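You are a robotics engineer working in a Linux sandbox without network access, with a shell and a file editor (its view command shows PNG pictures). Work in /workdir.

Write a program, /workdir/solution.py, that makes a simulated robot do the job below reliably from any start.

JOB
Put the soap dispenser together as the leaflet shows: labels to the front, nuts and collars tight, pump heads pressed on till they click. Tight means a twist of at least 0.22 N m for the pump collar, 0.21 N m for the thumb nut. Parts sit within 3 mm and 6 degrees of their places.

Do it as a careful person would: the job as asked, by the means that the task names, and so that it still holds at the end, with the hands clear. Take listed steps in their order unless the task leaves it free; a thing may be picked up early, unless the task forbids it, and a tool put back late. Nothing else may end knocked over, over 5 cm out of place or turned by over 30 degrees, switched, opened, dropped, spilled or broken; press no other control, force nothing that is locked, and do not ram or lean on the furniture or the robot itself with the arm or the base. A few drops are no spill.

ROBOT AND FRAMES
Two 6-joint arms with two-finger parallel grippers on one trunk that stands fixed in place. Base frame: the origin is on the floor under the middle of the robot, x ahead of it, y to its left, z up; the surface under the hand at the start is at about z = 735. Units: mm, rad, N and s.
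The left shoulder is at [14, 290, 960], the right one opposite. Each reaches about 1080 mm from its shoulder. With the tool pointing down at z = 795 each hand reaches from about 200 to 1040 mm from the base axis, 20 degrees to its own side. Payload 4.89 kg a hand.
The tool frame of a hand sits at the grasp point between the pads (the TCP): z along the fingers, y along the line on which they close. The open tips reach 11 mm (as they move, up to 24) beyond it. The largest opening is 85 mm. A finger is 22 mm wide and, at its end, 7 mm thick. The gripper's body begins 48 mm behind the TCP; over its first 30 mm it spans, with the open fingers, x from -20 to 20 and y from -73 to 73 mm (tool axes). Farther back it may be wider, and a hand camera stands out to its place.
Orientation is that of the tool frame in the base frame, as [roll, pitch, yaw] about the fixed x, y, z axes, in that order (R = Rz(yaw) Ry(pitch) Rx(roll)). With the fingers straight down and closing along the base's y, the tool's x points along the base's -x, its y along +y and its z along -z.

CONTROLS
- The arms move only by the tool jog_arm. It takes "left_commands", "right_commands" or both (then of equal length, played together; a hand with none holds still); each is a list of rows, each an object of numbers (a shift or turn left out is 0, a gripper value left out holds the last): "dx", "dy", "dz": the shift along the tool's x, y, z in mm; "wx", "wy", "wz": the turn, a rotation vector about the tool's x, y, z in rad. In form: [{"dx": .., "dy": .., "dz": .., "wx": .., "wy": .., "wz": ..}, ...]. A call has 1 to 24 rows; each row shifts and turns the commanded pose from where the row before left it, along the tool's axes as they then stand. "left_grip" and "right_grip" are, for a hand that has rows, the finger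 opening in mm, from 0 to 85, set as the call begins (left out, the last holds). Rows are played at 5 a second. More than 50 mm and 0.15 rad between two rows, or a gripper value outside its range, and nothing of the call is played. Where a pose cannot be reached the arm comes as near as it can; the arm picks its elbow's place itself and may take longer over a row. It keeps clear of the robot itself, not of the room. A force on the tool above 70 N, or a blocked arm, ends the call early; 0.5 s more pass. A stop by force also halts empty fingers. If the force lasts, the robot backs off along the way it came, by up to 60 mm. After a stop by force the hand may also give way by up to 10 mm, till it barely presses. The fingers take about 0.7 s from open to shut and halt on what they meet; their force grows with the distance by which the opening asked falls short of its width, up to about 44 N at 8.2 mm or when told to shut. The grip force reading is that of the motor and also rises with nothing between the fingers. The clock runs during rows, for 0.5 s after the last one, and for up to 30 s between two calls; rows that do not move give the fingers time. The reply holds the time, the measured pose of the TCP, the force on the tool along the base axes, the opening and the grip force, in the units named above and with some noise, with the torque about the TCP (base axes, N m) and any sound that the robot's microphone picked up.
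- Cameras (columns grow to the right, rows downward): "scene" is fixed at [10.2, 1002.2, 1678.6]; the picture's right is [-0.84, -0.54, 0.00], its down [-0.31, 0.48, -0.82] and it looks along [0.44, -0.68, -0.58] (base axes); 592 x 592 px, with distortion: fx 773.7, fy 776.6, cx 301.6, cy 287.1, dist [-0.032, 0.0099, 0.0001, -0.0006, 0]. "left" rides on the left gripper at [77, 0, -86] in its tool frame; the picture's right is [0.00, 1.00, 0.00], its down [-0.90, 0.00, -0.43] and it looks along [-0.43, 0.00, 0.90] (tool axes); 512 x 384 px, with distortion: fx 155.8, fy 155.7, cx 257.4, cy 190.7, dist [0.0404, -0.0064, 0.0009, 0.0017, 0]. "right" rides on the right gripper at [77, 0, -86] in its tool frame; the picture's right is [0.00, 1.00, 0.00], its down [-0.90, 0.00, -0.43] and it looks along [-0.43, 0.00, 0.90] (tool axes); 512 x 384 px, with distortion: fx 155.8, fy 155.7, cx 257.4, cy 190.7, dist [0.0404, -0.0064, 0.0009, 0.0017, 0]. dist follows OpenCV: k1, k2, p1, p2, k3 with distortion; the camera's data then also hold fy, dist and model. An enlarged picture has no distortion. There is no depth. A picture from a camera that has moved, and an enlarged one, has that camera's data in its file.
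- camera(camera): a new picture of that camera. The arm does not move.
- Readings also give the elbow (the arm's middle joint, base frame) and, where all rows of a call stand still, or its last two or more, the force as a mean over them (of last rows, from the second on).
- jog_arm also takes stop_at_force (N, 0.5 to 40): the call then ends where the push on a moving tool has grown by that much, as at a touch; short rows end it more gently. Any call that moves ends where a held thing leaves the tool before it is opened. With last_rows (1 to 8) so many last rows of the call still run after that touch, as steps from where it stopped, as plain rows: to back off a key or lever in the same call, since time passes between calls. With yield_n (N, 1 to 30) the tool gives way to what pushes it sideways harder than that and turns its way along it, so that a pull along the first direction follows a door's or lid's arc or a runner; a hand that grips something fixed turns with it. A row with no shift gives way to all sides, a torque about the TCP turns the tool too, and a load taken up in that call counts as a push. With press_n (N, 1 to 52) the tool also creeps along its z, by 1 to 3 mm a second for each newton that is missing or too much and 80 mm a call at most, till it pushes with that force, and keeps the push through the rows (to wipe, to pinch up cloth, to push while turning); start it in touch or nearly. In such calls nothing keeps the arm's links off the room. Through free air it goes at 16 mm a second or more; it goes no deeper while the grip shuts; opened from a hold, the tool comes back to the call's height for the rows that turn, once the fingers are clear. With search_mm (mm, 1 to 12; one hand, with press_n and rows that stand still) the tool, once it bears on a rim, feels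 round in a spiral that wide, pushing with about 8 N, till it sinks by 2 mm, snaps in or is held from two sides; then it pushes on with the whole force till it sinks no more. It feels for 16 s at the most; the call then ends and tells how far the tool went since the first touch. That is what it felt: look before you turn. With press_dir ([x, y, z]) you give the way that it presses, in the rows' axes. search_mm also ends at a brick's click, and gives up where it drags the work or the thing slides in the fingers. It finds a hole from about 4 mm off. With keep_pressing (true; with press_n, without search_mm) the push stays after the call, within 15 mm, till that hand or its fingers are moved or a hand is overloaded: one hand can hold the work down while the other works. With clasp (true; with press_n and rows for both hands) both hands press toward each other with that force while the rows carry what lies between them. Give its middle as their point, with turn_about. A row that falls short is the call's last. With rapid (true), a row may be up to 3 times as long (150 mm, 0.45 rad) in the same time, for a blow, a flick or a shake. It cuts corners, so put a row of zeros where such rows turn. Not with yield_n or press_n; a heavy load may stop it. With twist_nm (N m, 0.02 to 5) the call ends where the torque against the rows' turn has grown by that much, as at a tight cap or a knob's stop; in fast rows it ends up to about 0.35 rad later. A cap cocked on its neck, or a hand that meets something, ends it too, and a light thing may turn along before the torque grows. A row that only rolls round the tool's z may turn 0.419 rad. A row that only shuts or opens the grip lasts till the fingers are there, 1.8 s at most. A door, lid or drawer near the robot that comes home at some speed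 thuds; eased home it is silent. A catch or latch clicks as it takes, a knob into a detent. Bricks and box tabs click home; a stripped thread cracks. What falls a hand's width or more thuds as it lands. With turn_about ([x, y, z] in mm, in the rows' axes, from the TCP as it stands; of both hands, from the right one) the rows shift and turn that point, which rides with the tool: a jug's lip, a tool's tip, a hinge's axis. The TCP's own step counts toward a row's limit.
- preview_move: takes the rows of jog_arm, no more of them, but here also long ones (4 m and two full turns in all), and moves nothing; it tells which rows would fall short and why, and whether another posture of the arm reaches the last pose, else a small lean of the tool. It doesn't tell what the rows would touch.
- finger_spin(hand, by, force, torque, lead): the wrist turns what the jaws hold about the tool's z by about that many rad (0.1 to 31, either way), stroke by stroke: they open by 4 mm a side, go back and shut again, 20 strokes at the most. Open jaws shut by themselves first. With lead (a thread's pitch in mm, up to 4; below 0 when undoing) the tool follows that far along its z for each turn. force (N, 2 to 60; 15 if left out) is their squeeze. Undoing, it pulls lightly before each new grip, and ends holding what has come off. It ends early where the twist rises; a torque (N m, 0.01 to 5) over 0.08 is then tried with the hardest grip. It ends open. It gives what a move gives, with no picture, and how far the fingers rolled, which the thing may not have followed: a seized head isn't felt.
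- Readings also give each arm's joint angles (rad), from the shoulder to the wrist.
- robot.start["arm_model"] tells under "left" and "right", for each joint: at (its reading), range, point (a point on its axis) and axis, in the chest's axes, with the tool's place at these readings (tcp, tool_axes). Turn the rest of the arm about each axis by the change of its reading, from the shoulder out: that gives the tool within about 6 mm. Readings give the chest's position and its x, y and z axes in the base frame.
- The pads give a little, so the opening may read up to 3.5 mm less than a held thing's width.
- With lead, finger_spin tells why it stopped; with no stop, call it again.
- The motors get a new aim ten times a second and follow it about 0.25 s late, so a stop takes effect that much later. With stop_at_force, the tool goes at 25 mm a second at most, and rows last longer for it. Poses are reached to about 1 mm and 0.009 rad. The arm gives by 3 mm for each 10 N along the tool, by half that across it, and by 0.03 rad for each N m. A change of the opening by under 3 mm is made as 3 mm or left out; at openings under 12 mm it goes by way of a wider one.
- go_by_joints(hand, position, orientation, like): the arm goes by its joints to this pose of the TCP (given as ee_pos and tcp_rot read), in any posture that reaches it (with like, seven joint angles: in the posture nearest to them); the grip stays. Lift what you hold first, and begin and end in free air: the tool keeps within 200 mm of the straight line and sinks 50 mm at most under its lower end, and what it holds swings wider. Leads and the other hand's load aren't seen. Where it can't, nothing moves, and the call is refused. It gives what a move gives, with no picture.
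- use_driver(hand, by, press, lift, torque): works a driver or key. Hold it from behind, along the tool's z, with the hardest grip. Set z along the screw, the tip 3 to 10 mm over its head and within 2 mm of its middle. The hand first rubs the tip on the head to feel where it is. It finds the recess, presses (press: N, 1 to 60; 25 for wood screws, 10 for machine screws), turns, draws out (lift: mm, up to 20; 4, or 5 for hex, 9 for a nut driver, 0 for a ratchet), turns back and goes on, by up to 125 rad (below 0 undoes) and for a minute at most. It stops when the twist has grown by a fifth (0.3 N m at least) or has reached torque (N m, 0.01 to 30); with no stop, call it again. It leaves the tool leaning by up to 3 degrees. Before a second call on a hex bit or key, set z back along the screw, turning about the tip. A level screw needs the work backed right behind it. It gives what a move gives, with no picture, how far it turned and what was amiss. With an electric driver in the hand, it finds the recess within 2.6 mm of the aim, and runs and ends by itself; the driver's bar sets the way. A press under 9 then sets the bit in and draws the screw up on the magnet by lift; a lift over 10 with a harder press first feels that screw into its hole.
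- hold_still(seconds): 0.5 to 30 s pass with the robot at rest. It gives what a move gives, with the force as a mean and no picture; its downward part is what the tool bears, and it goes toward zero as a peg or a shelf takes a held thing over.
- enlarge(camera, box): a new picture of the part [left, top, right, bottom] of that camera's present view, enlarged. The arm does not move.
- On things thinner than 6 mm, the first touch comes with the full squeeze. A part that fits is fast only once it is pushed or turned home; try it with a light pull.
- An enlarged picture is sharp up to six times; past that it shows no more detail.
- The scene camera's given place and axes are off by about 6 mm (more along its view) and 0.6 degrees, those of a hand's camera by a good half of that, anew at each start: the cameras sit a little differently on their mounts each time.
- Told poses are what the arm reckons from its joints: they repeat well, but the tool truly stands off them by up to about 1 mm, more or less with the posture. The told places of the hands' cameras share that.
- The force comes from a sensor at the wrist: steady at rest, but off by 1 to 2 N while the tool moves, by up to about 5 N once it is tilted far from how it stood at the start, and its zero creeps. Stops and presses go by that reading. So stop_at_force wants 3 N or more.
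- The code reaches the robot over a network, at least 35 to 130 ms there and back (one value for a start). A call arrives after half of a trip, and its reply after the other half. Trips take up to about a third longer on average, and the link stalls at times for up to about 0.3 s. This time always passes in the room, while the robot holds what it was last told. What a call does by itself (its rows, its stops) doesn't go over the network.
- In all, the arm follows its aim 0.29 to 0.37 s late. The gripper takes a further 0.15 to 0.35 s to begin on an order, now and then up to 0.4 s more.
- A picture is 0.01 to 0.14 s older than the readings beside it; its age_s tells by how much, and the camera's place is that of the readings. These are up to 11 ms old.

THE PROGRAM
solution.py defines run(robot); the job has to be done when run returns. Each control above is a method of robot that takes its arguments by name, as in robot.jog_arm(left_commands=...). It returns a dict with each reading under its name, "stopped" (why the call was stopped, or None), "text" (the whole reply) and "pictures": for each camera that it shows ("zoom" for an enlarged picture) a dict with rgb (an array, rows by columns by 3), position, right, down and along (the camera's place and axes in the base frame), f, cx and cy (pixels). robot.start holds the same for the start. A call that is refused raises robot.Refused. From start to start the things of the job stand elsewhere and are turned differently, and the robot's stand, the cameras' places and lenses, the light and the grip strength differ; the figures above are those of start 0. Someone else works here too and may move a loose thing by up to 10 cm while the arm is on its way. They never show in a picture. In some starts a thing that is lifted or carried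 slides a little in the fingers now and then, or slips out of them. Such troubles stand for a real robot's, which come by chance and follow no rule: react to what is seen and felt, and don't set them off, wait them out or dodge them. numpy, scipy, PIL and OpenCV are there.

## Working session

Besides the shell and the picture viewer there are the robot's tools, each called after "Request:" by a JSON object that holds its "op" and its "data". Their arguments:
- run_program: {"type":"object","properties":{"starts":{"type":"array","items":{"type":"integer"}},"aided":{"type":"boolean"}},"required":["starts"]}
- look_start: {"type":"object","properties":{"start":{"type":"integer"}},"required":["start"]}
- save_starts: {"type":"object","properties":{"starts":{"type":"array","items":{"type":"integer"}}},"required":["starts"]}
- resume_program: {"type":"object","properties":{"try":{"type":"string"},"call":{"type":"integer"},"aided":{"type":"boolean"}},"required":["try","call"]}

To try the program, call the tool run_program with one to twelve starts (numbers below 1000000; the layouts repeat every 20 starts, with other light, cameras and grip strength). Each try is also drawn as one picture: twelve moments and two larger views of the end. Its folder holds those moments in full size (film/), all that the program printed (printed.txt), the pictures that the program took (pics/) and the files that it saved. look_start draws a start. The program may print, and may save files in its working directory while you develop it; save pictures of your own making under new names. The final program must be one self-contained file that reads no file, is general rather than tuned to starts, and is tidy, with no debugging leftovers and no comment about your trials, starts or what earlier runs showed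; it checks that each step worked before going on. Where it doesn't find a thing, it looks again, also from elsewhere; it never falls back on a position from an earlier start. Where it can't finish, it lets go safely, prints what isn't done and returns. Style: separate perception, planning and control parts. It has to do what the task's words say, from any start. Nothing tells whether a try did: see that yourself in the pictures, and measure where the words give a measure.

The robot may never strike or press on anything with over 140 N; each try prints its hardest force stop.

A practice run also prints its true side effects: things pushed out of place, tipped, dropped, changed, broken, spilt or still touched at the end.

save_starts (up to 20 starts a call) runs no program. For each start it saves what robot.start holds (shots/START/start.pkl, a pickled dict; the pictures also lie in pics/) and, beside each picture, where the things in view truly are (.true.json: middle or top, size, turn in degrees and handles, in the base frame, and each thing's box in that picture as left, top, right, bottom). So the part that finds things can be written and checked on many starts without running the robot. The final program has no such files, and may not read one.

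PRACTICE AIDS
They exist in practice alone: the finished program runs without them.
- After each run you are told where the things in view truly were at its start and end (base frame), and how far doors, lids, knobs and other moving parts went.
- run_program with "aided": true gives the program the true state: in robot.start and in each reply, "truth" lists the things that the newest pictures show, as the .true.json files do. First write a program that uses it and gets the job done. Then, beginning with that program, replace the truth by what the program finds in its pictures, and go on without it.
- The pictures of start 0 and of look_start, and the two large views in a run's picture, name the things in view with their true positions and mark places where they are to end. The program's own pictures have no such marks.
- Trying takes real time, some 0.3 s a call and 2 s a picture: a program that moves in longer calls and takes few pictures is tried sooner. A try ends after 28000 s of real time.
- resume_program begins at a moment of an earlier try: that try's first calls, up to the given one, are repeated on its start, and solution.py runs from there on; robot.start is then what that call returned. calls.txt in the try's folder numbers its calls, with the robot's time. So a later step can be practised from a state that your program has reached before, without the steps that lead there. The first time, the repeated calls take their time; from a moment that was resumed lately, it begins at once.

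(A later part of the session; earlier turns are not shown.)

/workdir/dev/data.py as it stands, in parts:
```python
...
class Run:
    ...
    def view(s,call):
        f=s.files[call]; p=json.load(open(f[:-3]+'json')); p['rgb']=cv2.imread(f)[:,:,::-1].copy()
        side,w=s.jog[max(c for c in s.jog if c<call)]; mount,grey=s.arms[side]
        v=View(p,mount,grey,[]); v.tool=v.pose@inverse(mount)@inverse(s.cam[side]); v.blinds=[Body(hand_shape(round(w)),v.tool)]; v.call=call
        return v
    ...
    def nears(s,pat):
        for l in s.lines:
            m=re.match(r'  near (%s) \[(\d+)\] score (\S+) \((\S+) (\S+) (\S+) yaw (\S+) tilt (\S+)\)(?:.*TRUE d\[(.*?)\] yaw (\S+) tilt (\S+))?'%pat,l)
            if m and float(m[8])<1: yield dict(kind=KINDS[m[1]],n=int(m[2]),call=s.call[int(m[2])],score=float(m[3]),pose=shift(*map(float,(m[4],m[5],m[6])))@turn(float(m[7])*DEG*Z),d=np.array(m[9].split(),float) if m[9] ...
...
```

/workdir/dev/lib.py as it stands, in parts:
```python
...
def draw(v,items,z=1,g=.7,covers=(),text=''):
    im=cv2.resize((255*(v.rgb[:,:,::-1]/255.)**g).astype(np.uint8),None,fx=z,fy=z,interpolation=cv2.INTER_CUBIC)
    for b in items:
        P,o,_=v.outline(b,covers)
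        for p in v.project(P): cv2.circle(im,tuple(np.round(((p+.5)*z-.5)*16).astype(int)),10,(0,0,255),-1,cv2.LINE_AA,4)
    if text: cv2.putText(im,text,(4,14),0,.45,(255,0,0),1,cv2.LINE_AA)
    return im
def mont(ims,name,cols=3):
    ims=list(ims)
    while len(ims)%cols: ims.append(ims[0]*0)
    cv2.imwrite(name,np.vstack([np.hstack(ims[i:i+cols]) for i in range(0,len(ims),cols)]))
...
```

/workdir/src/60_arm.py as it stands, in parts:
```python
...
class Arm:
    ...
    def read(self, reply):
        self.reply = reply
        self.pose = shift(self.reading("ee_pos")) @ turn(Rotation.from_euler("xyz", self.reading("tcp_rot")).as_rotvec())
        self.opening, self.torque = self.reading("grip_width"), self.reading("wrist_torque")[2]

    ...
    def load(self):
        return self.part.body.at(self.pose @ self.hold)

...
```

```bash
cd /workdir && cat src/70_scout.py src/80_job.py
```

```text
# =============================================================================
# Control: moving about and looking round
# =============================================================================

CALIBRATION_VIEWS = (  # the hand's yaw, the bar's place in the tool's frame, and how much of it is looked at
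    (-1.7, (-38, 50, 170), 150), (0, (-38, 70, 170), 150), (0, (-38, -70, 170), 150), (1.7, (-38, -50, 170), 150),
    (np.pi, (0, 0, 95), 70), (0, (0, 0, 95), 70))
SURVEY = {"left": ((0, 100), (-330, -30), (-380, 170)), "right": ((280, 80),)}  # in the bench's frame
USUAL_AREAS = {STAND: (0, 120, 110), BOTTLE: (-350, 50, 350), NUT: (-300, 40, 200), COLLAR: (-300, 40, 200)}
OTHER_AREA = (300, 70, 170)
WHOLE_TABLE = [(x, y) for x in (-540, -280, -20, 240, 480) for y in (-180, 170)]


class Scout:
    """Takes the arms from place to place, one at a time, and keeps the world model up to date."""

    def __init__(self, robot):
        self.world = World()
        self.arms = {side: Arm(robot, side) for side in ("left", "right")}
        self.planner = Planner(self.world, {side: arm.chain for side, arm in self.arms.items()})

    def travel(self, arm, goal, opening=None):
        for other in self.arms.values():
            if other is not arm and goal is not arm.chain.home and gap(other.pose, other.chain.home)[0] > 20:
                self.travel(other, other.chain.home)
        balls = arm.balls(max(arm.opening, opening or 0))
        route = self.planner.route(arm.side, arm.aim, goal, balls, self.world.obstacles(arm.part), 35 if arm.part else 48)
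        arm.follow(route, opening)

    def view(self, point, radius, distance=230, sight=(0.3, 0, -1), sides=("left", "right")):
        """Takes an empty hand to where it sees the point, and looks."""
        starts = {side: self.arms[side].pose for side in sides}
        side, pose = self.planner.viewpoint(point, distance, np.array(sight, float), starts)
        arm = self.arms[side]
        self.travel(arm, pose, None if arm.part else 85)
        return arm.look(point, radius)

    def overview(self, x, y, sides=("left", "right")):
        return self.view(apply(self.world.bench.pose, (x, y, 0)), 265, 430, (0.2, 0, -1), sides)

    def survey(self):
        """Calibrates both cameras on the lock bar, then finds the bench and all that lies in its usual area."""
        world, views = self.world, []
        for side, arm in self.arms.items():
            self.calibrate(arm)
            if world.bench.pose is None:
                level = placed(world.bar.pose, np.r_[world.bar.pose[:2, 3], BOARD])
                world.bench.pose = level if level[0, 1] > 0 else level @ turn(np.pi * Z)
            views += [self.overview(x, y, [side]) for x, y in SURVEY[side]]
        world.follow(world.bench, [views[0], views[-1]])
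        for part in world.missing:
            x, y, reach = USUAL_AREAS.get(part.kind, OTHER_AREA)
            centre = apply(world.bench.pose, (x, y, 0))
            near = [view for view in views if length((origin(view.pose) - centre)[:2]) < reach + 120]
            if near:
                world.discover(part, near, centre, reach, part.kind.ups if part.kind is BOTTLE else part.kind.ups[:1])
        for part in world.missing:
            self.search(part)

    def calibrate(self, arm):
        """Finds out how the camera sits on the hand from views of the lock bar, which is flat and sharp-edged."""
        mirror, bar = arm.chain.mirror, self.world.bar
        for x, y in ((600, 200), (560, 0), (680, 300), (500, -100)):
            self.travel(arm, shift(x, y * mirror, TABLE + 395) @ turn(-0.15 * Y) @ DOWN, 85)
            view = arm.look(np.array([x, y * mirror, BOARD]), 1000)
            spots = (x, 0, BOARD + BAR.nests[0][2]) + lattice(330, BAR.grain)
            rough = candidates(view, BAR, bar.body.at(np.eye(4)), spots, ())
            match = polish([view], bar.body, rough, BAR.grain, (), 8, 0.7)[0]
            if match.score < BAR.clear:
                continue
            views = []
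            for yaw, seen_at, radius in CALIBRATION_VIEWS:
                hand = turn(mirror * yaw * Z) @ DOWN
                self.travel(arm, placed(hand, origin(match.pose) - hand[:3, :3] @ seen_at))
                views.append(arm.look(origin(match.pose), radius))
            mount, body = calibrate(views, bar.body.at(match.pose))
            if all(score([view], body) > BAR.clear for view in views):
                arm.mount, bar.pose = arm.mount @ mount, body.pose
                return
        raise Setback("the lock bar wasn't found")

    def search(self, part):
        """Looks for a part where it went missing, from several sides, and then all over the table."""
        world = self.world
        if part.lost_at is not None:
            centre, views = np.r_[part.lost_at[:2], BOARD], []
            for sights in (((0.25, 0.3, -1), (0.25, -0.3, -1)), ((-0.3, 0, -1),)):
                views += [self.view(centre, 200, 340, sight) for sight in sights]
                if world.discover(part, views, centre, 180, part.kind.ups):
                    return
        for x, y in WHOLE_TABLE:
            views = [self.overview(x + offset, y) for offset in (-70, 70)]
            if world.discover(part, views, apply(world.bench.pose, (x, y, 0)), 260, part.kind.ups):
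                return
        raise GiveUp(f"the {part} is nowhere to be seen")

    def find_front(self, part):
        """Looks at an upright part from its sides till its front is known."""
        for attempt in range(5):
            if part.front_known:
                return
            normals = [-part.side(side)[:3, 1] for side in range(part.kind.looks_alike) if side not in part.blank]
            normals.sort(key=lambda normal: normal[0])
            if attempt < 2 and normals[0] @ normals[1] > -0.5:
                facing = normals[0] + normals[1]
            else:
                facing = normals[attempt % len(normals)]
            view = self.view(part.body.middle, 1.6 * part.kind.shape.radius, 240, -unit(facing) - 1.1 * Z)
            if not self.world.follow(part, [view]):
                part.lose(part.body.middle)
                raise Setback(f"the {part} isn't where it was")
        if not part.front_known:
            raise Setback(f"the front of the {part} can't be made out")

    def find_stand(self, arm, point):
        """Updates the stand's pose from where the arm is, and returns a close view of a point on the stand."""
        stand = self.world.stand
        views = [arm.look(stand.body.middle, 170), arm.look(point, 40)]
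        if arm.part:
            for view in views:
                view.blinds.append(arm.load)
        if not self.world.follow_stand(views):
            for sight in ((0.3, 0, -1), (0.2, 0.4, -1), (0.2, -0.4, -1)):
                view = self.view(stand.body.middle, 260, 360, sight, [arm.side])
                view.blinds += [arm.load] if arm.part else []
                if self.world.follow_stand([view]):
                    return None
            raise Setback("the stand can't be made out")
        return views[1]
# =============================================================================
# Control: handling the parts
# =============================================================================

SQUEEZE = 10  # asking for that much less than a part's width gives the full grip
STROKE = 2.8  # the wrist rolls that far to either side when it screws
NUDGES = [np.zeros(3)] * 2 + [radius * np.array([np.cos(angle), np.sin(angle), 0])
                              for radius, step in ((0.9, 1.0), (1.8, 0.6)) for angle in spaced(2 * np.pi, step)]


class Fitter:
    """Picks, places and fastens single parts."""

    def __init__(self, scout):
        self.scout, self.world, self.planner = scout, scout.world, scout.planner
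        self.arm = scout.arms["left"]  # the one that worked last

    def bring(self, parts, seat):
        """Takes the handiest of the parts to the seat or, if no single grasp does, to a resting place on the way."""
        upright = [part for part in parts if part.pose[2, 2] > 0.9]
        for part in upright:
            self.scout.find_front(part)
        seat_pose = raised(self.world.seat_pose(seat), seat.kind.fall)
        for part in upright:
            if plan := self.planner.transfer(part, equivalents(seat.kind, seat_pose)):
                self.pick(part, plan)
                return self.mount(seat, plan.goal)
        for part in parts:
            if plan := self.planner.relay(part, seat_pose):
                self.pick(part, plan)
                return self.set_down(plan.goal)
        parts[0].lose(parts[0].body.middle)
        raise Setback(f"there is no room to take the {parts[0]}")

    def look_at(self, part, reach=None):
        """Updates a part's pose from where the hand is, and looks again if it has moved."""
        for _ in range(4):
            before = part.body.middle
            if not self.world.follow(part, [self.arm.look(before, 1.3 * part.kind.shape.radius)], reach):
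                part.lose(before)
                raise Setback(f"the {part} isn't where it should be")
            if length(part.body.middle - before) < 2:
                return

    def pick(self, part, plan):
        arm = self.arm = self.scout.arms[plan.side]
        grasp, planned = plan.grasp, part.pose @ plan.grasp.tool
        self.scout.travel(arm, planned @ shift(-HOVER * Z), grasp.opening)
        self.look_at(part)
        tool = part.pose @ grasp.tool
        distance, angle = gap(planned, tool)
        if distance > 5 or angle > 0.15:
            raise Setback(f"the {part} has moved")
        self.close_in(tool, grasp, part)
        missed = origin(inverse(arm.pose) @ tool) * (1, 0, 1)
        arm.part, arm.grasp, arm.hold = part, grasp, shift(missed + grasp.aside * Y) @ inverse(grasp.tool)
        arm.move(raised(arm.aim, part.kind.entry + 15), 15)

    def close_in(self, tool, grasp, part):
        """Goes from the hover to the part and grips it."""
        arm = self.arm
        trim = arm.settle(tool @ shift(-(HOVER - 10) * Z))
        if not arm.feel(trim @ tool, 8, 5) or gap(arm.pose, tool)[0] < 2:
            arm.grip(grasp.width - SQUEEZE)
            if -4.5 < arm.opening - grasp.width < 5:
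                return
            arm.grip(grasp.opening)
        arm.move(tool @ shift(-HOVER * Z))
        raise Setback(f"the fingers didn't get hold of the {part}")

    def check_hold(self):
        """Looks whether the part has slid in the fingers."""
        arm = self.arm
        load = arm.load
        view = arm.look(load.middle, load.shape.radius + 8)
        match = find_in_hand(view, arm.part.kind, load, arm.pose)
        distance, angle = gap(match.pose, load.pose)
        if match.score > max(arm.part.kind.clear, score([view], load, (), 0.1) + 0.1) and (distance > 2.5 or angle > 3 * DEG):
            arm.hold = inverse(arm.pose) @ match.pose

    def mount(self, seat, goal):
        """Puts the held part onto its seat and lets go of it."""
        arm, world, part, kind = self.arm, self.world, self.arm.part, seat.kind
        for _ in range(5):
            hover = raised(goal, kind.entry + HOVER) @ inverse(arm.hold)
            self.scout.travel(arm, shift(-kind.peek * X) @ hover)
            self.check_hold()
            view = self.scout.find_stand(arm, origin(goal) + kind.entry * Z)
            if view and world.base_of(seat):
                world.follow(world.base_of(seat), [view], 2)
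            goal = raised(aligned(kind, world.seat_pose(seat), goal), kind.fall)
            distance, angle = gap(hover, raised(goal, kind.entry + HOVER) @ inverse(arm.hold))
            if view and distance < 4 and angle < 0.1 and self.insert(goal @ inverse(arm.hold)):
                break
        else:
            raise Setback(f"the {part} doesn't go in")
        height = arm.load.pose[2, 3] - goal[2, 3] if kind is HEAD else kind.proud - kind.fall
        self.release(raised(goal, height))
        if not world.rests_on(part, seat):
            raise Setback(f"the {part} doesn't sit right")

    def insert(self, seated):
        """Lowers the held part, trying a little to the sides if it catches; tells whether it went in."""
        arm, kind = self.arm, self.arm.part.kind
        arm.move(raised(seated, kind.entry + HOVER))
        height = kind.entry + 3
        trim = arm.settle(raised(seated, height))
        for index, nudge in enumerate(NUDGES):
            aim = shift(nudge) @ trim @ seated
            if index:
                arm.play([raised(arm.aim, 2), raised(aim, height + 2)])
            arm.feel(raised(aim, kind.proud - kind.push / 3), kind.push + (3 if index else 0))
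            height = arm.pose[2, 3] - seated[2, 3]
            if height < kind.proud + 3.5:
                return True
        arm.move(raised(seated, kind.entry + HOVER), 15)
        return False

    def set_down(self, goal):
        arm, kind = self.arm, self.arm.part.kind
        self.scout.travel(arm, raised(goal, kind.entry + 25) @ inverse(arm.hold))
        self.check_hold()
        tool = goal @ inverse(arm.hold)
        arm.move(raised(tool, kind.entry + 25))
        trim = arm.settle(raised(tool, kind.entry + 3))
        arm.feel(trim @ raised(tool, -4), 4)
        self.release(goal)

    def release(self, expected):
        """Lets go, backs away and looks where the part has come to rest."""
        arm = self.arm
        part, arm.part = arm.part, None
        part.pose = expected
        arm.play([raised(arm.aim, arm.pose[2, 3] - arm.aim[2, 3])])
        arm.grip(arm.grasp.width + SLACK)
        arm.move(arm.aim @ shift(-HOVER * Z), 20)
        self.look_at(part, 8)

    def free_hand(self):
        """Sets down what the hand still holds."""
        if self.arm.part:
            self.set_down(self.planner.refuge(self.arm.side, self.arm.part, self.arm.grasp, self.arm.hold))

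    def fasten(self, part):
        if part.kind.pitch:
            self.screw(part)
        elif part.kind.proud:
            self.press(part)

    def screw(self, part):
        """Turns a nut or collar down its thread, stroke by stroke, till it is tight."""
        kind, grasp = part.kind, part.kind.grasps[0]
        arm = self.arm = self.scout.arms[self.planner.over(origin(part.pose @ grasp.tool), self.arm.side)]

        def wound_back():
            return arm.chain.rolled(placed(DOWN, origin(part.pose @ grasp.tool)), STROKE * arm.chain.mirror)

        self.scout.travel(arm, raised(wound_back(), HOVER), grasp.opening)
        self.confirm(part)
        self.close_in(wound_back(), grasp, part)
        floor = self.world.seat_pose(part.seat)[2, 3]
        for _ in range(int(1.2 * kind.proud / kind.pitch) + 4):
            start, height = arm.aim, part.pose[2, 3] - floor
            tight = self.stroke(kind, height / kind.lead)
            angle = 2 * STROKE - self.turn_left
            advance = min(angle * kind.lead, height)
            part.pose = raised(part.pose, -advance)
            arm.grip(grasp.opening)
            if tight:
                break
            arm.twist(-angle, 0.4, 0, 0.5)
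            arm.move(raised(start, -advance))
            arm.grip(grasp.width - SQUEEZE)
        else:
            arm.grip(grasp.opening)
        arm.move(raised(arm.aim, HOVER))
        if not tight:
            raise Setback(f"the {part} doesn't get tight")
        print("   final height", part.pose[2, 3] - floor)
        part.pose = raised(part.pose, floor - part.pose[2, 3])
        self.confirm(part)

    @property
    def turn_left(self):
        return STROKE + self.arm.chain.mirror * self.arm.chain.roll(self.arm.aim)

    def stroke(self, kind, thread_left):
        """Turns as far as the wrist goes, slowly near the thread's end; tells whether the part got tight."""
        arm, slow_from = self.arm, max(self.turn_left - thread_left + 1.2, 0)
        while self.turn_left > 0.05:
            if self.turn_left - slow_from > 0.3:
                free = arm.twist(self.turn_left - slow_from, 0.4, kind.lead, kind.torque)
            else:
                free = arm.twist(min(self.turn_left, 1.2), 0.05, kind.lead, kind.torque)
            if (not free or arm.torque > kind.torque / 2) and self.tighten(kind):
                return True
        return False

    def tighten(self, kind):
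        """Turns on in small steps while the part resists; tells whether it took the twist that makes it tight."""
        arm, torques = self.arm, []
        while len(torques) < (24 if max(torques, default=0) > kind.torque / 2 else 5) and self.turn_left > -0.1:
            arm.twist(0.02, 0.02, kind.lead, 1)
            torques.append(arm.torque)
            if len(torques) > 1 and min(torques[-2:]) > 1.4 * kind.torque:
                return True
        return len(torques) == 24 and sorted(torques)[-4] > 1.15 * kind.torque

    def confirm(self, part):
        """Makes sure that a mounted part is right under the hand."""
        before = part.pose
        view = self.scout.find_stand(self.arm, part.body.middle)
        if not view or not self.world.follow(part, [view], 4) or gap(before, part.pose)[0] > 4:
            raise Setback(f"the {part} isn't where it should be")

    def press(self, part):
        """Presses a pump head down with the shut fingers till it clicks."""
        top = (0, 0, part.kind.shape.points[:, 2].max() + fingertip(0))
        arm = self.arm = self.scout.arms[self.planner.over(apply(part.pose, top), self.arm.side)]
        upright = arm.chain.rolled(placed(DOWN, apply(part.pose, top)), arm.chain.roll(arm.aim))
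        self.scout.travel(arm, raised(upright, HOVER), 50)
        self.confirm(part)
        arm.grip(0)
        tool = placed(upright, apply(part.pose, top))
        trim = arm.settle(raised(tool, 10))
        way = part.pose[2, 3] - self.world.seat_pose(part.seat)[2, 3]
        arm.feel(trim @ raised(tool, -8), 10, 2)
        for _ in range(14):
            arm.play([raised(arm.aim, -1.5), raised(arm.aim, -3)])
            push = arm.reading("contact_force")[2]
            home = "snap" in arm.reply["text"] or push > 25 and abs(tool[2, 3] - arm.pose[2, 3] - way) < 1
            if home or push > 55 or tool[2, 3] - arm.pose[2, 3] > way + 3:
                break
        arm.move(raised(tool, 8), 6)
        arm.move(raised(tool, HOVER), opening=50)
        if not home:
            raise Setback(f"the {part} doesn't click")
        part.pose = raised(part.pose, -way)
        self.confirm(part)


# =============================================================================
# Control: the job
# =============================================================================

PATIENCE = 16  # setbacks that one step of the leaflet may have


class Assembler:
    def __init__(self, robot):
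        self.scout = Scout(robot)
        self.world, self.fitter = self.scout.world, Fitter(self.scout)
        self.done = set()

    def assemble(self):
        self.scout.survey()
        for step in LEAFLET:
            self.carry_out(step)

    def carry_out(self, step):
        """Fills the seats of one step, coming back later to any that gives trouble."""
        waiting = [seat for seat in step if seat not in self.done]
        for _ in range(PATIENCE):
            try:
                self.fitter.free_hand()
                while waiting:
                    self.fill(waiting[0])
                    self.done.add(waiting.pop(0))
                return
            except Setback as setback:
                print(f"Trying again: {setback}.")
                waiting.append(waiting.pop(0))
        raise GiveUp(f"the {waiting[0].kind.name} doesn't go on")

    def fill(self, seat):
        for _ in range(6):
            parts = self.world.parts_for(seat)
            for part in parts:
                if part.pose is None:
                    self.scout.search(part)
            parts.sort(key=lambda part: gap(part.pose, self.world.seat_pose(seat))[0])
            if parts[0].seat or self.world.rests_on(parts[0], seat):
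                parts[0].seat = seat
                return self.fitter.fasten(parts[0])
            self.fitter.bring(parts, seat)
        raise Setback(f"the {seat.kind.name} can't be turned the right way")

    def withdraw(self):
        self.fitter.free_hand()
        for arm in (self.fitter.arm, *self.scout.arms.values()):
            self.scout.travel(arm, arm.chain.home)


def run(robot):
    assembler = Assembler(robot)
    try:
        assembler.assemble()
    except (GiveUp, Setback, robot.Refused) as reason:
        print(f"Giving up: {reason}.")
    assembler.withdraw()
```

```bash
cd /workdir && cat dev/trace.py dev/build.py dev/sum.sh dev/data.py dev/lib.py dev/sub.py dev/ims.py dev/faces.py dev/st1.py; ls runs | tail -50
```

```text
# ---- development trace (not part of the final program) ----
import time as _time, pickle as _pickle, traceback as _tb, os as _os
np.set_printoptions(precision=2, suppress=True, linewidth=200)
_N = [0, 0]; _IMS = []; _T0 = _time.time(); _A = []
def _pp(T): return '(%.1f %.1f %.1f yaw %.1f tilt %.1f)' % (*origin(T), heading(T[:3, 0]) / DEG, angle_between(T[:3, 2], Z) / DEG)
def _draw(v, items, covers, text):
    im = (255 * (v.rgb[:, :, ::-1] / 255.) ** .7).astype(np.uint8).copy()
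    for b in items:
        for p in v.project(v.outline(b, covers)[0]): cv2.circle(im, tuple(np.round(p * 16).astype(int)), 8, (0, 0, 255), -1, cv2.LINE_AA, 4)
    _N[1] += 1
    cv2.putText(im, '%d/%d %s' % (_N[1], _N[0], text), (4, 14), 0, .5, (255, 0, 0), 1, cv2.LINE_AA)
    _IMS.append((_N[1], _N[0], text, cv2.imencode('.jpg', im, [1, 85])[1].tobytes()))
    return _N[1]
_TRUTH = []; _LAST = ['']
def _true(kind, b):
    c = [t for t in _TRUTH if kind.name.split()[-1] in t['name'].split()[-1]]
    if not c: return ''
    t = min(c, key=lambda t: length(t['centre'] - b.middle))
    return 'TRUE d%s yaw %s tilt %s' % (t['centre'] - b.middle, t['yaw'], t['tilt'])
class _Robot:
    def __init__(s, r): s.r = r; s.start = r.start; s.Refused = r.Refused
    def __getattr__(s, name):
        def call(**k):
            r = getattr(s.r, name)(**k); _N[0] += 1
            if name == 'enlarge': _TRUTH[:] = (lambda t: t['things'] if isinstance(t, dict) else t)(r.get('truth') or []) + (_TRUTH if _LAST[0] == 'enlarge' else [])
            _LAST[0] = name
            if name == 'jog_arm':
                a = 'left' if 'left_commands' in k else 'right'
                heard = [l for l in r['text'].split('\n') if 'heard' in l]
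                opts = {x.split('_')[-1]: round(y, 2) for x, y in k.items() if 'comm' not in x}
                print('    #%d t%.0f %s n%d %s p%s F%s Mz%.2f w%.1f g%.0f %s %s' % (_N[0], r['time_s'], a[0], len(k[a + '_commands']), opts or '', r[a + '_ee_pos'], r[a + '_contact_force'], r[a + '_wrist_torque'][2], r[a + '_grip_width'], r[a + '_gripper_force'], ('STOP ' + r['stopped'].split('): ')[-1][:50]) if r['stopped'] else '', heard or ''))
            return r
        return call
def _wrap(cls, name, after):
    f = getattr(cls, name)
    def g(self, *a, **k):
        return after(f, self, *a, **k)
    setattr(cls, name, g)
_near = find_near
def find_near(views, kind, body, covers, reach, yaw_reach, **o):
    m = _near(views, kind, body, covers, reach, yaw_reach, **o)
    n = [_draw(v, [body.at(m.pose)], covers, '%s %.2f' % (kind.name, m.score)) for v in views] if yaw_reach else ''
    print('  near', kind.name, n, 'score %.2f' % m.score, _pp(m.pose), 'moved', origin(m.pose) - origin(body.pose), '%.1f' % (gap(m.pose, body.pose)[1] / DEG), _true(kind, Body(kind.shape, m.pose)))
    return m
_inhand = find_in_hand
def find_in_hand(view, kind, load, tool):
    m = _inhand(view, kind, load, tool)
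    print('  inhand', kind.name, _draw(view, [load.at(m.pose)], (), 'hand %s %.2f' % (kind.name, m.score)), 'score %.2f was %.2f' % (m.score, score([view], load, (), .1)), (load.at(m.pose).middle - load.middle) @ tool[:3, :3], turn_of(m.pose @ inverse(load.pose)) @ tool[:3, :3] / DEG, _true(kind, load))
    return m
def _adopt(f, self, part, views, matches):
    r = f(self, part, views, matches)
    if matches: print('  adopt', part, r, [round(m.score, 2) for m in matches[:4]], _pp(part.pose if r else matches[0].pose), [_draw(v, [part.body.at(part.pose if r else matches[0].pose)], (), 'search %s' % part) for v in views] if part.lost_at is not None or not r and len(matches) > 3 else '')
    return r
_wrap(World, 'adopt', _adopt)
def _say(f, self, *a, **k):
    print(f.__name__.upper(), '#%d' % _N[0], *[_pp(x) if isinstance(x, np.ndarray) and x.shape == (4, 4) else '%s w%d tilt %.0f' % (x.side, x.grasp.width, angle_between(x.grasp.tool[:3, 2], -Z) / DEG) if isinstance(x, Transfer) else (x.kind.name, x.place) if isinstance(x, Seat) else x if isinstance(x, Part) else '' for x in a], 'real %.0f' % (_time.time() - _T0))
    if f.__name__ in ('pick', 'screw', 'press', 'search', 'inspect'): _keep()
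    return f(self, *a, **k)
for _n in ('pick', 'mount', 'set_down', 'screw', 'press', 'inspect'):
    if hasattr(Fitter, _n): _wrap(Fitter, _n, _say)
def _play(f, self, path, *a, **k):
    r = f(self, path, *a, **k)
    if r and gap(self.pose, self.aim)[0] > 8 and len(path) > 2: print('  SHORT', _pp(self.aim), _pp(self.pose), [l for l in self.reply['text'].split('\n') if not l.startswith(('left_', 'right_', 'time_s', 'chest'))], self.reading('joint angles'))
    return r
_wrap(Arm, 'play', _play)
_cal = calibrate; _CAL = []
def calibrate(views, body):
    _CAL.append(([dict(rgb=v.rgb, focal=v.focal, centre=v.centre, pose=v.pose.copy(), grey=v.grey, tool=v.blinds[0].pose) for v in views], body.pose))
    m, b = _cal(views, body); print('  calib', origin(m), turn_of(m) / DEG, _pp(b.pose), [round(score([v], b), 2) for v in views]); _pickle.dump(_CAL, open('cal.pkl', 'wb'))
    return m, b
for _n in ('search',): _wrap(Scout, _n, _say)
_STATES = {}
_SEATS = [s for st in LEAFLET for s in st]
def _keep():
    if not _A: return
    a = _A[0]; w = a.world
    _STATES[_N[0]] = copy.deepcopy(([{**{k: v for k, v in vars(p).items() if k != 'kind'}, 'seat': None if p.seat is None else _SEATS.index(p.seat)} for p in (w.bench, w.stand, *w.parts)], {s: (x.mount, x.grey) for s, x in a.scout.arms.items()}, [_SEATS.index(s) for s in a.done]))
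def _init(f, self, robot):
    f(self, robot); _A.append(self)
    if _RESUME:
        parts, arms, done = _pickle.loads(_RESUME); w = self.world; self.done = {_SEATS[i] for i in done}
        for p, d in zip((w.bench, w.stand, *w.parts), parts): vars(p).update(d); p.seat = None if p.seat is None else _SEATS[p.seat]
        for s, x in self.scout.arms.items(): x.mount, x.grey = arms[s]
        self.scout.survey = lambda: None
_wrap(Assembler, '__init__', _init)
_run = run
def run(robot):
    if _RESUME: robot.start['pictures'] = {s: robot.camera(camera=s)['pictures'][s] for s in ('left', 'right')}; robot.start.update(_pickle.loads(_MODEL)); _N[0] = _CALL + 2
    try: _run(_Robot(robot))
    except BaseException: print(_tb.format_exc())
    _keep()
    _pickle.dump(_IMS, open('ims.pkl', 'wb')); _pickle.dump(_STATES, open('states.pkl', 'wb'))
    print('real %.0f' % (_time.time() - _T0)); print('.' * 2600)
import glob,sys,pickle
s='\n\n'.join(open(f).read() for f in sorted(glob.glob('/workdir/src/*.py')))
if sys.argv[1:2]!=['final']:
    s+='\n_RESUME=None\n'
    if len(sys.argv)>2:
        st=pickle.load(open('/workdir/shots/0/start.pkl','rb'))
        s+='_RESUME=%r\n_CALL=%s\n_MODEL=%r\n'%(pickle.dumps(pickle.load(open(sys.argv[1]+'/states.pkl','rb'))[int(sys.argv[2])]),sys.argv[2],pickle.dumps({k:st[k] for k in ('arm_model','chest position')}))
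    s+=open('/workdir/dev/trace.py').read()
compile(s,'solution.py','exec'); open('/workdir/solution.py','w').write(s)
#!/bin/bash
for d in /workdir/runs/$1_start*; do echo "== $(basename $d) mounts $(grep -c ^MOUNT $d/printed.txt) snaps $(grep -c snap $d/printed.txt) $(grep ^real $d/printed.txt) h $(grep 'final height' $d/printed.txt | awk '{printf "%.2f ",$3}') T $(grep -B1 -E "'grip'" $d/printed.txt | grep "'nm': 1}" | grep -oE 'Mz[-0-9.]+' | cut -c3- | tr '\n' ' ')"; grep -nE "SHORT|Trying|Giving|Error|heard: [^s]|Not done|passed|SLID" $d/printed.txt | cut -c1-${2:-170} | awk -F: '{k=$0; sub(/^[0-9]+:/,"",k); if(k!=p) print; p=k}' | head -${3:-10}; done
"""records of the recorded runs: (run, tag, kind, views, fitted pose, truth, state)"""
exec(open('/workdir/dev/lib.py').read())
import re,json,os
KINDS={k.name:k for k in (TAG,BOTTLE,BAR,NUT,COLLAR,PUMP,HEAD,STAND,BENCH)}
class Run:
    def __init__(s,name):
        s.name=name; d=s.d='/workdir/runs/'+name
        calls=[int(l.split()[0]) for l in open(d+'/calls.txt') if l.split()[-1]=='enlarge']
        s.files=dict(zip(calls,sorted(glob.glob(d+'/pics/*_zoom.png'),key=lambda f:int(os.path.basename(f).split('_')[0]))))
        s.call={i[0]:i[1] for i in pickle.load(open(d+'/ims.pkl','rb'))}
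        s.states=pickle.load(open(d+'/states.pkl','rb')); s.arms=s.states[max(s.states)][1]
        cal=pickle.load(open(d+'/cal.pkl','rb'))
        s.cam={side:inverse(c[0][0]['tool'])@c[0][0]['pose'] for side,c in zip(('left','right'),(cal[0],cal[-1]))}
        s.lines=open(d+'/printed.txt').read().split('\n'); s.jog={}
        for l in s.lines:
            m=re.match(r'    #(\d+) t\S+ (\w) .* w([\d.]+) g',l)
            if m: s.jog[int(m[1])]=({'l':'left','r':'right'}[m[2]],float(m[3]))
    def view(s,call):
        f=s.files[call]; p=json.load(open(f[:-3]+'json')); p['rgb']=cv2.imread(f)[:,:,::-1].copy()
        side,w=s.jog[max(c for c in s.jog if c<call)]; mount,grey=s.arms[side]
        v=View(p,mount,grey,[]); v.tool=v.pose@inverse(mount)@inverse(s.cam[side]); v.blinds=[Body(hand_shape(round(w)),v.tool)]; v.call=call
        return v
    def world(s,call,after=False):
        c=[k for k in s.states if (k>=call if after else k<=call)]; c=(min(c) if after else max(c)) if c else min(s.states)
        w=World()
        for p,d in zip((w.bench,w.stand,*w.parts),s.states[c][0]):
            p.pose=d['pose']; p.seat=None if d['seat'] is None else SEATS[d['seat']]
        return w
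    def nears(s,pat):
        for l in s.lines:
            m=re.match(r'  near (%s) \[(\d+)\] score (\S+) \((\S+) (\S+) (\S+) yaw (\S+) tilt (\S+)\)(?:.*TRUE d\[(.*?)\] yaw (\S+) tilt (\S+))?'%pat,l)
            if m and float(m[8])<1: yield dict(kind=KINDS[m[1]],n=int(m[2]),call=s.call[int(m[2])],score=float(m[3]),pose=shift(*map(float,(m[4],m[5],m[6])))@turn(float(m[7])*DEG*Z),d=np.array(m[9].split(),float) if m[9] else None,yaw=float(m[10]) if m[9] else None)
def runs(pat='01[78]'): return [Run(os.path.basename(d)) for d in sorted(glob.glob('/workdir/runs/%s_start*'%pat))]
def tint_of(v,b):
    px=v.project(b.points[::5]*.7+.3*b.middle)
    return max(COLOURS,key=lambda t:sample(v.tinted(t).astype(np.float32),px[None]).mean())
import glob,pickle,time,sys
for _f in sorted(glob.glob('/workdir/src/*.py')): exec(compile(open(_f).read(),_f,'exec'))
np.set_printoptions(precision=2,suppress=True,linewidth=200)
def draw(v,items,z=1,g=.7,covers=(),text=''):
    im=cv2.resize((255*(v.rgb[:,:,::-1]/255.)**g).astype(np.uint8),None,fx=z,fy=z,interpolation=cv2.INTER_CUBIC)
    for b in items:
        P,o,_=v.outline(b,covers)
        for p in v.project(P): cv2.circle(im,tuple(np.round(((p+.5)*z-.5)*16).astype(int)),10,(0,0,255),-1,cv2.LINE_AA,4)
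    if text: cv2.putText(im,text,(4,14),0,.45,(255,0,0),1,cv2.LINE_AA)
    return im
def mont(ims,name,cols=3):
    ims=list(ims)
    while len(ims)%cols: ims.append(ims[0]*0)
    cv2.imwrite(name,np.vstack([np.hstack(ims[i:i+cols]) for i in range(0,len(ims),cols)]))
def pp(T): return '(%.1f %.1f %.1f | yaw %.1f tilt %.1f)'%(*origin(T),heading(T[:3,0])/DEG,angle_between(T[:3,2],Z)/DEG)
def sub(f,a,b):
    import glob
    f=glob.glob('/workdir/src/%s*'%f)[0] if f.isdigit() else f
    s=open(f).read(); assert s.count(a)>=1,(f,a); open(f,'w').write(s.replace(a,b))
def cut(f,a,b,new):
    import glob
    f=glob.glob('/workdir/src/%s*'%f)[0] if f.isdigit() else f
    s=open(f).read(); i=s.index(a); j=s.index(b,i+1) if b else len(s); open(f,'w').write(s[:i]+new+s[j:])
"""ims.py run [numbers | text]: montage of the annotated pictures"""
import sys,pickle,cv2,numpy as np,glob,re
out=[]
for run in sys.argv[1].split(','):
    I=pickle.load(open(sorted(glob.glob('/workdir/runs/*%s/ims.pkl'%run))[-1],'rb'))
    for a in sys.argv[2:]:
        if re.fullmatch(r'\d+-\d+',a): lo,hi=map(int,a.split('-')); out+=[i for i in I if lo<=i[0]<=hi]
        else: out+=[i for i in I if (i[0]==int(a) if a.isdigit() else re.search(a,i[2]))]
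ims=[cv2.imdecode(np.frombuffer(i[3],np.uint8),1) for i in out][:20]; c=min(len(ims),3 if len(ims)<10 else 4)
while len(ims)%c: ims.append(ims[0]*0)
m=np.vstack([np.hstack(ims[i:i+c]) for i in range(0,len(ims),c)])
if c==4: m=cv2.resize(m,None,fx=.8,fy=.8,interpolation=cv2.INTER_AREA)
cv2.imwrite('/workdir/viz/a.png',m)
exec(open('/workdir/dev/data.py').read())
out=[]
for r in runs():
    for e in r.nears('bottle|name tag'):
        if e['d'] is None or length(e['d'])>4: continue
        v=r.view(e['call']); k=e['kind']; b=Body(k.shape,e['pose']); t=tint_of(v,b); w=r.world(e['call'],True)
        covers=[x for x in w.bodies() if length(x.middle-b.middle)>12]
        for side in range(k.looks_alike):
            P=e['pose']@turn(2*np.pi*side/k.looks_alike*Z); front=abs(wrap(heading(P[:3,0])-e['yaw']*DEG))<.5
            W,H,y=(54,105,-27) if k is BOTTLE else (46,34,-2.5)
            s=1 if k is BOTTLE else .5
            u,z=np.meshgrid(np.arange(-W/2+s/2,W/2,s),np.arange(H-s/2,0,-s)); S=apply(P,np.stack([u,y+0*u,z],-1))
            c=apply(P,k.face.middle); facing=unit(origin(v.pose)-c)@-P[:3,1]
            if facing<.15: continue
            out.append(dict(run=r.name,n=e['n'],call=e['call'],kind=k.name,tint=t,front=front,facing=facing,scale=v.scale(c),im=sample(v.balanced,v.project(S)),seen=v.sees(S.reshape(-1,3),covers).reshape(u.shape),pose=P))
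pickle.dump(out,open('/workdir/dev/faces.pkl','wb'))
for kn,f,cols in (('bottle','a',30),('name tag','b',17)):
    L=sorted([o for o in out if o['kind']==kn and o['facing']>.3],key=lambda o:(o['front'],o['tint'],o['facing'])); print(kn,len(L),sum(o['front'] for o in L))
    mont([(255*np.clip(o['im'][:,:,::-1]*.6*(.4+.6*o['seen'][...,None]),0,1)**.7).astype(np.uint8) for o in L],'/workdir/viz/%s.png'%f,cols)
import re,glob,numpy as np,collections,sys
np.set_printoptions(precision=2,suppress=True,linewidth=200)
D=collections.defaultdict(list)
for f in sorted(glob.glob('/workdir/runs/%s_*/printed.txt'%sys.argv[1])):
    for l in open(f):
        m=re.match(r'  inhand (.*?) (\d+) score (\S+) was (\S+) \[(.*?)\] \[(.*?)\] (?:TRUE d\[(.*?)\] yaw (\S+) tilt (\S+))?',l)
        if m:
            v=lambda s:np.array(s.split(),float)
            d=v(m[7]) if m[7] else np.full(3,99)
            D[m[1]].append((f.split('/')[3],int(m[2]),float(m[3]),float(m[4]),v(m[5]),v(m[6]),d,m[9]))
for k,L in D.items():
    A=np.array([np.r_[x[2],x[3],x[4],x[5]] for x in L]); T=np.array([x[6] for x in L if np.linalg.norm(x[6])<25]).reshape(-1,3)
    print(k,len(L),'mean',A.mean(0),'sd',A.std(0),'true',len(T),T.mean(0),T.std(0))
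    for x in L:
        if 1.8<np.linalg.norm(x[6])<25 or np.linalg.norm(x[4])>2.6 or np.linalg.norm(x[5])>2.7: print('    ',*x)
002_start1
003_start1
004_start2
005_start5
006_start5
007_start5
008_start5
009_start5
010_start5
011_start5
012_start5
013_start100
013_start101
013_start108
013_start110
013_start114
013_start115
014_start100
014_start5
015_start101
015_start102
015_start103
015_start5
016_start101
016_start104
016_start5
017_start103
017_start104
017_start106
017_start107
017_start108
017_start109
018_start111
018_start112
018_start113
018_start116
018_start117
018_start118
018_start119
018_start120
018_start121
018_start122
018_start125
018_start134
019_start118
020_start118
021_start118
022_start118
023_start118
```

View /workdir/start0/pics/000_scene.png

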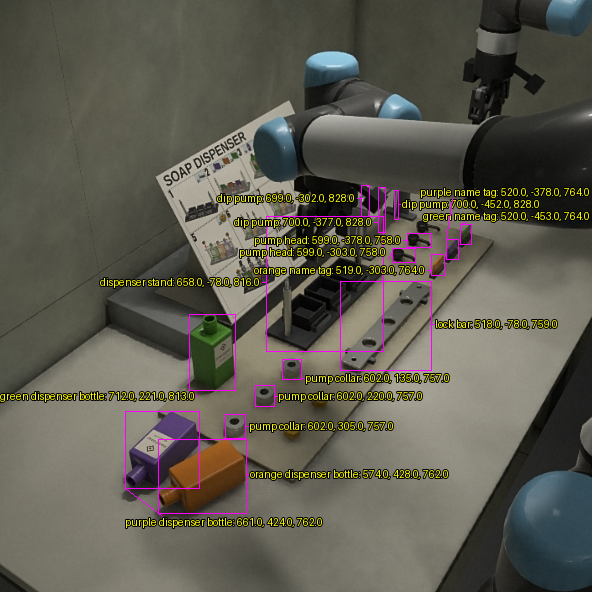

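```bash
cd /workdir && python3 -c "
import pickle,json,glob,numpy as np
F=pickle.load(open('dev/faces.pkl','rb'))
for o in F:
    if o['kind']=='name tag' and not o['front']: print(o['run'],o['n'],o['call'],o['tint'],round(o['facing'],2),np.round(o['pose'][:3,3]),np.round(o['pose'][:3,1],2))
for s in range(20):
    T={}
    for f in glob.glob('shots/%d/**/*.true.json'%s,recursive=True):
        j=json.load(open(f)); 
        for t in (j['things'] if isinstance(j,dict) else j):
            if 'tag' in t['name'] or 'bar' in t['name'] or 'stand' in t['name']: T[t['name']]=t['yaw']
    print(s,sorted(T.items()))
"; ls viz | head -40
```

```text
018_start113 10 83 green 0.39 [ 586. -370.  747.] [1.   0.03 0.  ]
018_start113 14 100 green 0.4 [731. -64. 759.] [ 1.   -0.05  0.  ]
018_start113 16 106 orange 0.62 [ 583. -221.  747.] [-1.   -0.03  0.  ]
018_start113 17 107 orange 0.61 [ 583. -221.  747.] [-1.   -0.03  0.  ]
018_start113 27 133 orange 0.59 [736.  15. 759.] [ 1.   -0.05  0.  ]
018_start113 35 174 purple 0.39 [ 586. -370.  747.] [1.   0.03 0.  ]
018_start113 39 191 purple 0.4 [738.  92. 759.] [ 1.   -0.05  0.  ]
018_start121 13 91 orange 0.38 [ 660. -207.  747.] [-1. -0.  0.]
018_start121 17 109 orange 0.4 [784.  29. 759.] [1.   0.03 0.  ]
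0 [('dispenser stand', -90.0), ('green name tag', -90.0), ('lock bar', -90.0), ('orange name tag', -90.0), ('purple name tag', -90.0)]
1 [('dispenser stand', 92.0), ('green name tag', -90.0), ('lock bar', -90.0), ('orange name tag', -90.0), ('purple name tag', -90.0)]
2 [('dispenser stand', -85.0), ('green name tag', -85.0), ('lock bar', -85.0), ('orange name tag', -85.0), ('purple name tag', -85.0)]
3 [('dispenser stand', -88.0), ('green name tag', -88.0), ('lock bar', -88.0), ('orange name tag', -88.0), ('purple name tag', -88.0)]
4 [('dispenser stand', -91.0), ('green name tag', -91.0), ('lock bar', -91.0), ('orange name tag', -91.0), ('purple name tag', -91.0)]
5 [('dispenser stand', -90.0), ('green name tag', -90.0), ('lock bar', -90.0), ('orange name tag', -90.0), ('purple name tag', -90.0)]
6 [('dispenser stand', -91.0), ('green name tag', -91.0), ('lock bar', -91.0), ('orange name tag', -91.0), ('purple name tag', -91.0)]
7 [('dispenser stand', -91.0), ('green name tag', -91.0), ('lock bar', -91.0), ('orange name tag', -91.0), ('purple name tag', -91.0)]
8 [('dispenser stand', -91.0), ('green name tag', -91.0), ('lock bar', -91.0), ('orange name tag', -91.0), ('purple name tag', -91.0)]
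9 [('dispenser stand', -87.0), ('green name tag', -87.0), ('lock bar', -87.0), ('orange name tag', -87.0), ('purple name tag', -87.0)]
10 [('dispenser stand', -93.0), ('green name tag', -93.0), ('lock bar', -93.0), ('orange name tag', -93.0), ('purple name tag', -93.0)]
11 [('dispenser stand', -81.0), ('green name tag', -90.0), ('lock bar', -90.0), ('orange name tag', -90.0), ('purple name tag', -90.0)]
12 [('dispenser stand', -91.0), ('green name tag', -91.0), ('lock bar', -91.0), ('orange name tag', -91.0), ('purple name tag', -91.0)]
13 [('dispenser stand', 87.0), ('green name tag', -88.0), ('lock bar', -88.0), ('orange name tag', -88.0), ('purple name tag', -88.0)]
14 [('dispenser stand', -88.0), ('green name tag', -88.0), ('lock bar', -88.0), ('orange name tag', -88.0), ('purple name tag', -88.0)]
15 [('dispenser stand', -93.0), ('green name tag', -93.0), ('lock bar', -93.0), ('orange name tag', -93.0), ('purple name tag', -93.0)]
16 [('dispenser stand', -85.0), ('green name tag', -85.0), ('lock bar', -85.0), ('orange name tag', -85.0), ('purple name tag', -85.0)]
17 [('dispenser stand', -91.0), ('green name tag', -91.0), ('lock bar', -91.0), ('orange name tag', -91.0), ('purple name tag', -91.0)]
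18 [('dispenser stand', -92.0), ('green name tag', -92.0), ('lock bar', -92.0), ('orange name tag', -92.0), ('purple name tag', -92.0)]
19 [('dispenser stand', -93.0), ('green name tag', -93.0), ('lock bar', -93.0), ('orange name tag', -93.0), ('purple name tag', -93.0)]
a.png
b.png
c.png
left.png
m0.png
m12.png
m18.png
m6.png
right.png
```

```bash
cd /workdir && cat > /tmp/a.py <<'E'
exec(open('/workdir/dev/data.py').read())
r=Run('018_start113')
ims=[]
for e in r.nears('name tag'):
    v=r.view(e['call']); ims.append(draw(v,[],text='%d yaw %s'%(e['n'],e['yaw']))[:, 64:448])
print(len(ims))
mont([cv2.resize(i,None,fx=.7,fy=.7,interpolation=cv2.INTER_AREA) for i in ims[:15]],'/workdir/viz/a.png',5)
E
python3 /tmp/a.py
```

```text
16
```

View /workdir/viz/a.png

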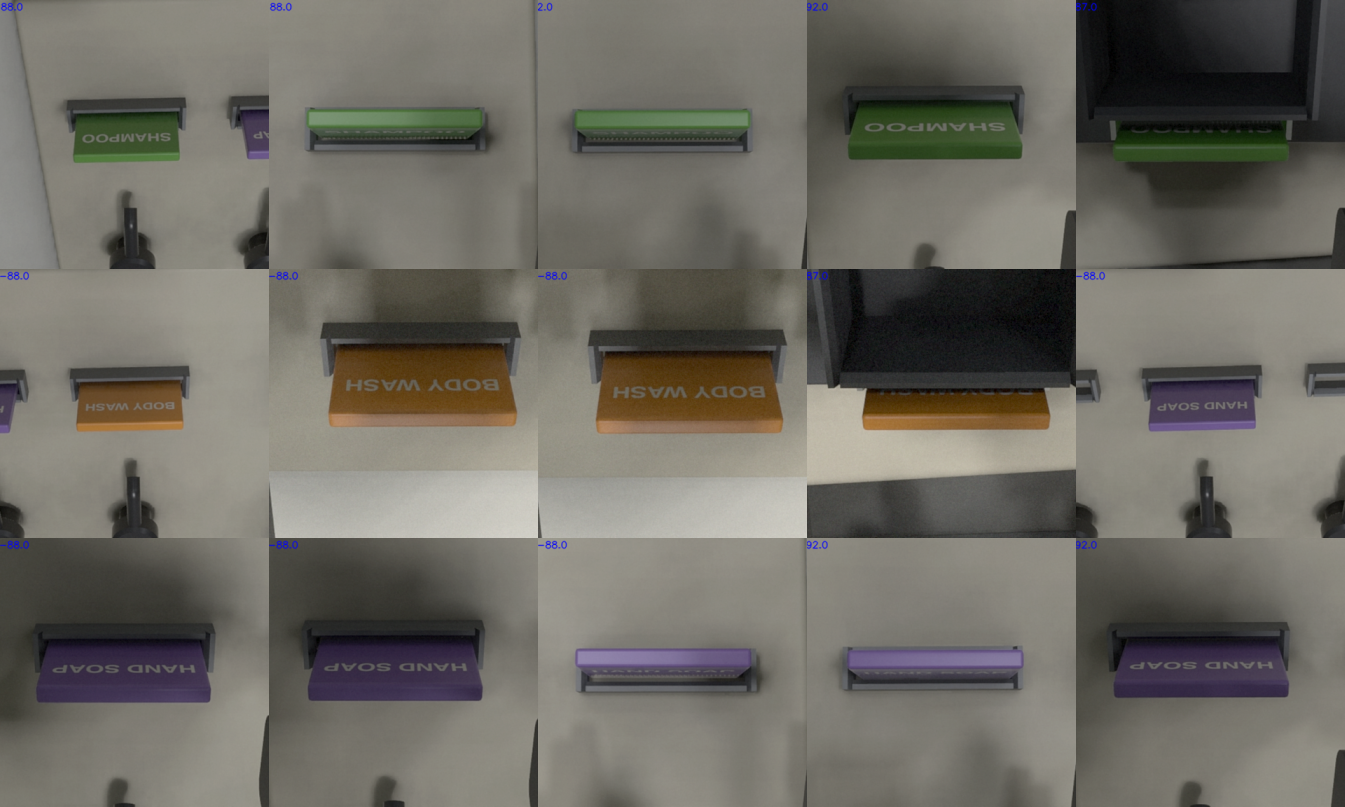

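```bash
cd /workdir && cat dev/st2.py; python3 dev/st2.py | cut -c1-200 | head -60; for n in 020 021 022 023; do echo == $n; grep -v '^\.\.\.' runs/${n}_start118/printed.txt | head -45 | cut -c1-140; done; head -5 runs/018_start118/calls.txt
```

```text
import re,glob,numpy as np,sys
for f in sorted(glob.glob('/workdir/runs/%s_*/printed.txt'%sys.argv[1])):
    T=open(f).read(); out=[]
    for blk in re.split(r'\n(?=PICK)',T):
        if not re.match(r'PICK #\d+ pump head',blk) or 'MOUNT' not in blk: continue
        tilt=re.search(r'tilt (\d+)',blk)[1]
        g=re.search(r"\{'grip': 16.0\} p\[(.*?)\]",blk); z0=float(g[1].split(',')[2])
        r=re.search(r"MOUNT.*?\{'grip': 38.0\} p\[(.*?)\]([^\n]*)",blk,re.S)
        if not r: continue
        F=re.findall(r"'force': 1[58]\} p\[.*?\] F\[(.*?)\]",blk)
        sc=re.findall(r"near dip pump \[\d+\] score (\S+)",blk)
        out.append('t%s h%.1f F(%s) s%s%s'%(tilt,float(r[1].split(',')[2])-z0-169,'|'.join(x.replace(' ','') for x in F),sc[-1],' FELL' if 'thud' in blk or 'Trying' in blk else ''))
    print(f.split('/')[3][4:],' ; '.join(out))
== 020
(0, 0) [728.2, -80.0, 954.4] [-0.8, 0.5, 6.3] 
(1, 0) [727.8, -80.4, 954.3] [-0.5, 0.7, 6.6] 
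(0, 1) [728.5, -80.2, 954.1] [-0.7, -0.5, 7.1] 
(-1, 0) [729.1, -81.2, 954.0] [-0.5, 1.2, 6.5] 
(0, -1) [728.2, -81.4, 954.1] [-0.1, 0.9, 6.5] 
(2, 0) [726.8, -79.7, 954.2] [2.4, -0.8, 7.7] 
(0, 2) [728.9, -79.8, 954.2] [-0.4, -0.3, 6.6] 
(-2, 0) [729.9, -81.6, 956.4] [-1.0, 1.3, 10.2] 
(0, -2) [727.3, -82.7, 957.8] [-1.0, 1.7, 13.1] 
(3.5, 0) [725.6, -79.0, 957.9] [-1.6, 1.0, 13.7] 
(0, 3.5) [729.6, -78.9, 956.4] [-0.4, -1.6, 9.9] 
(-3.5, 0) [731.0, -82.6, 957.8] [-0.9, 0.9, 13.3] 
(0, -3.5) [726.5, -83.7, 957.8] [-1.1, 0.4, 13.8] 
(0, 0) [728.2, -80.9, 954.0] [0.4, 0.5, 7.3] 
== 021
{'wz': 0.1} [728.2, -80.0, 954.3] [-0.9, 0.4, 6.5] 0.01 
{'wz': -0.1} [728.4, -80.6, 954.3] [-0.1, 0.3, 6.9] 0.01 
{'wz': 0.26} [728.3, -80.9, 954.3] [-0.9, 0.4, 6.9] 0.03 
{'wz': -0.26} [728.5, -81.0, 954.2] [-0.4, -0.1, 6.4] 0.02 
{'wz': 0.4} [727.8, -81.0, 954.3] [-0.7, 0.6, 6.5] 0.01 
{'wx': 0.04} [728.8, -79.9, 954.0] [-0.5, 0.9, 6.9] 0.02 
{'wx': -0.04} [727.9, -81.3, 954.4] [-1.1, 0.1, 7.6] 0.02 
{'wy': 0.04} [729.0, -81.5, 954.2] [0.1, 0.3, 6.5] 0.02 
{'wy': -0.04} [727.4, -80.6, 954.1] [-0.3, 0.4, 6.5] 0.01 
[('dip pump', [731.0, -2.0, 851.0], 0), ('dip pump', [729.0, -81.0, 851.0], 0), ('dip pump', [727.0, -159.0, 851.0], 0), ('pump collar', [72
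== 022
[('bottle', 825.0, -92.0), ('p pump', 851.0, -77.0), ('collar', 888.0, -22.0)]
[(0.07, 33.2), (0.14, 33.2), (0.05, 32.8), (0.23, 32.8), (0.28, 32.8), (0.36, 32.4), (0.44, 32.4), (0.46, 32.4), (0.51, 32.4), (0.58, 32.4),
[('bottle', 825.0, -93.0), ('p pump', 851.0, -79.0), ('collar', 888.0, -27.0)]
probe [728.7, -80.6, 954.5] [-0.9, 0.5, 6.8] 0.02 
 [728.5, -80.8, 953.6] [-1.5, 0.9, 10.8] 0.02 
 [728.6, -80.9, 952.8] [-1.8, 1.4, 13.9] 0.03 
 [728.9, -81.2, 951.9] [-1.4, 0.9, 15.2] 0.04 
 [728.9, -81.3, 951.7] [-2.3, 1.2, 20.0] 0.04 
 [728.8, -81.1, 951.0] [-2.5, 1.7, 23.5] 0.03 
 [728.5, -81.0, 950.8] [-1.6, 0.6, 26.1] 0.02 
 [729.0, -81.5, 950.0] [-2.3, 1.3, 29.2] 0.0 
 [729.8, -81.5, 948.1] [-1.2, 0.5, 30.6] -0.03 
== 023
(728.4, -80.6)
  h9.9 F0.4 (10.0, 0) ;  h9.4 F2.2 (9.0, 0) ;  h8.5 F4.3 (8.0, 0) ;  h7.8 F5.7 (7.0, 0) ;  h7.0 F7.9 (7.0, 0) ;  h6.3 F7.7 (6.0, 0) ;  h5.9 
(727.3, -158.3)
  h16.4 F26.8 (25.0, 15) ;  h15.0 F26.5 (25.0, 15) ;  h14.4 F28.4 (25.0, 15) ;  h11.8 F26.7 (24.0, 15) ;  h11.3 F27.7 (24.0, 15) ;  h10.7 F2
1 2.7 s jog_arm
2 4.6 s jog_arm
3 4.7 s enlarge
4 13.2 s jog_arm
5 13.2 s enlargeTraceback (most recent call last):
  File "/workdir/dev/st2.py", line 2, in <module>
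    for f in sorted(glob.glob('/workdir/runs/%s_*/printed.txt'%sys.argv[1])):
                                                               ~~~~~~~~^^^
IndexError: list index out of range
```

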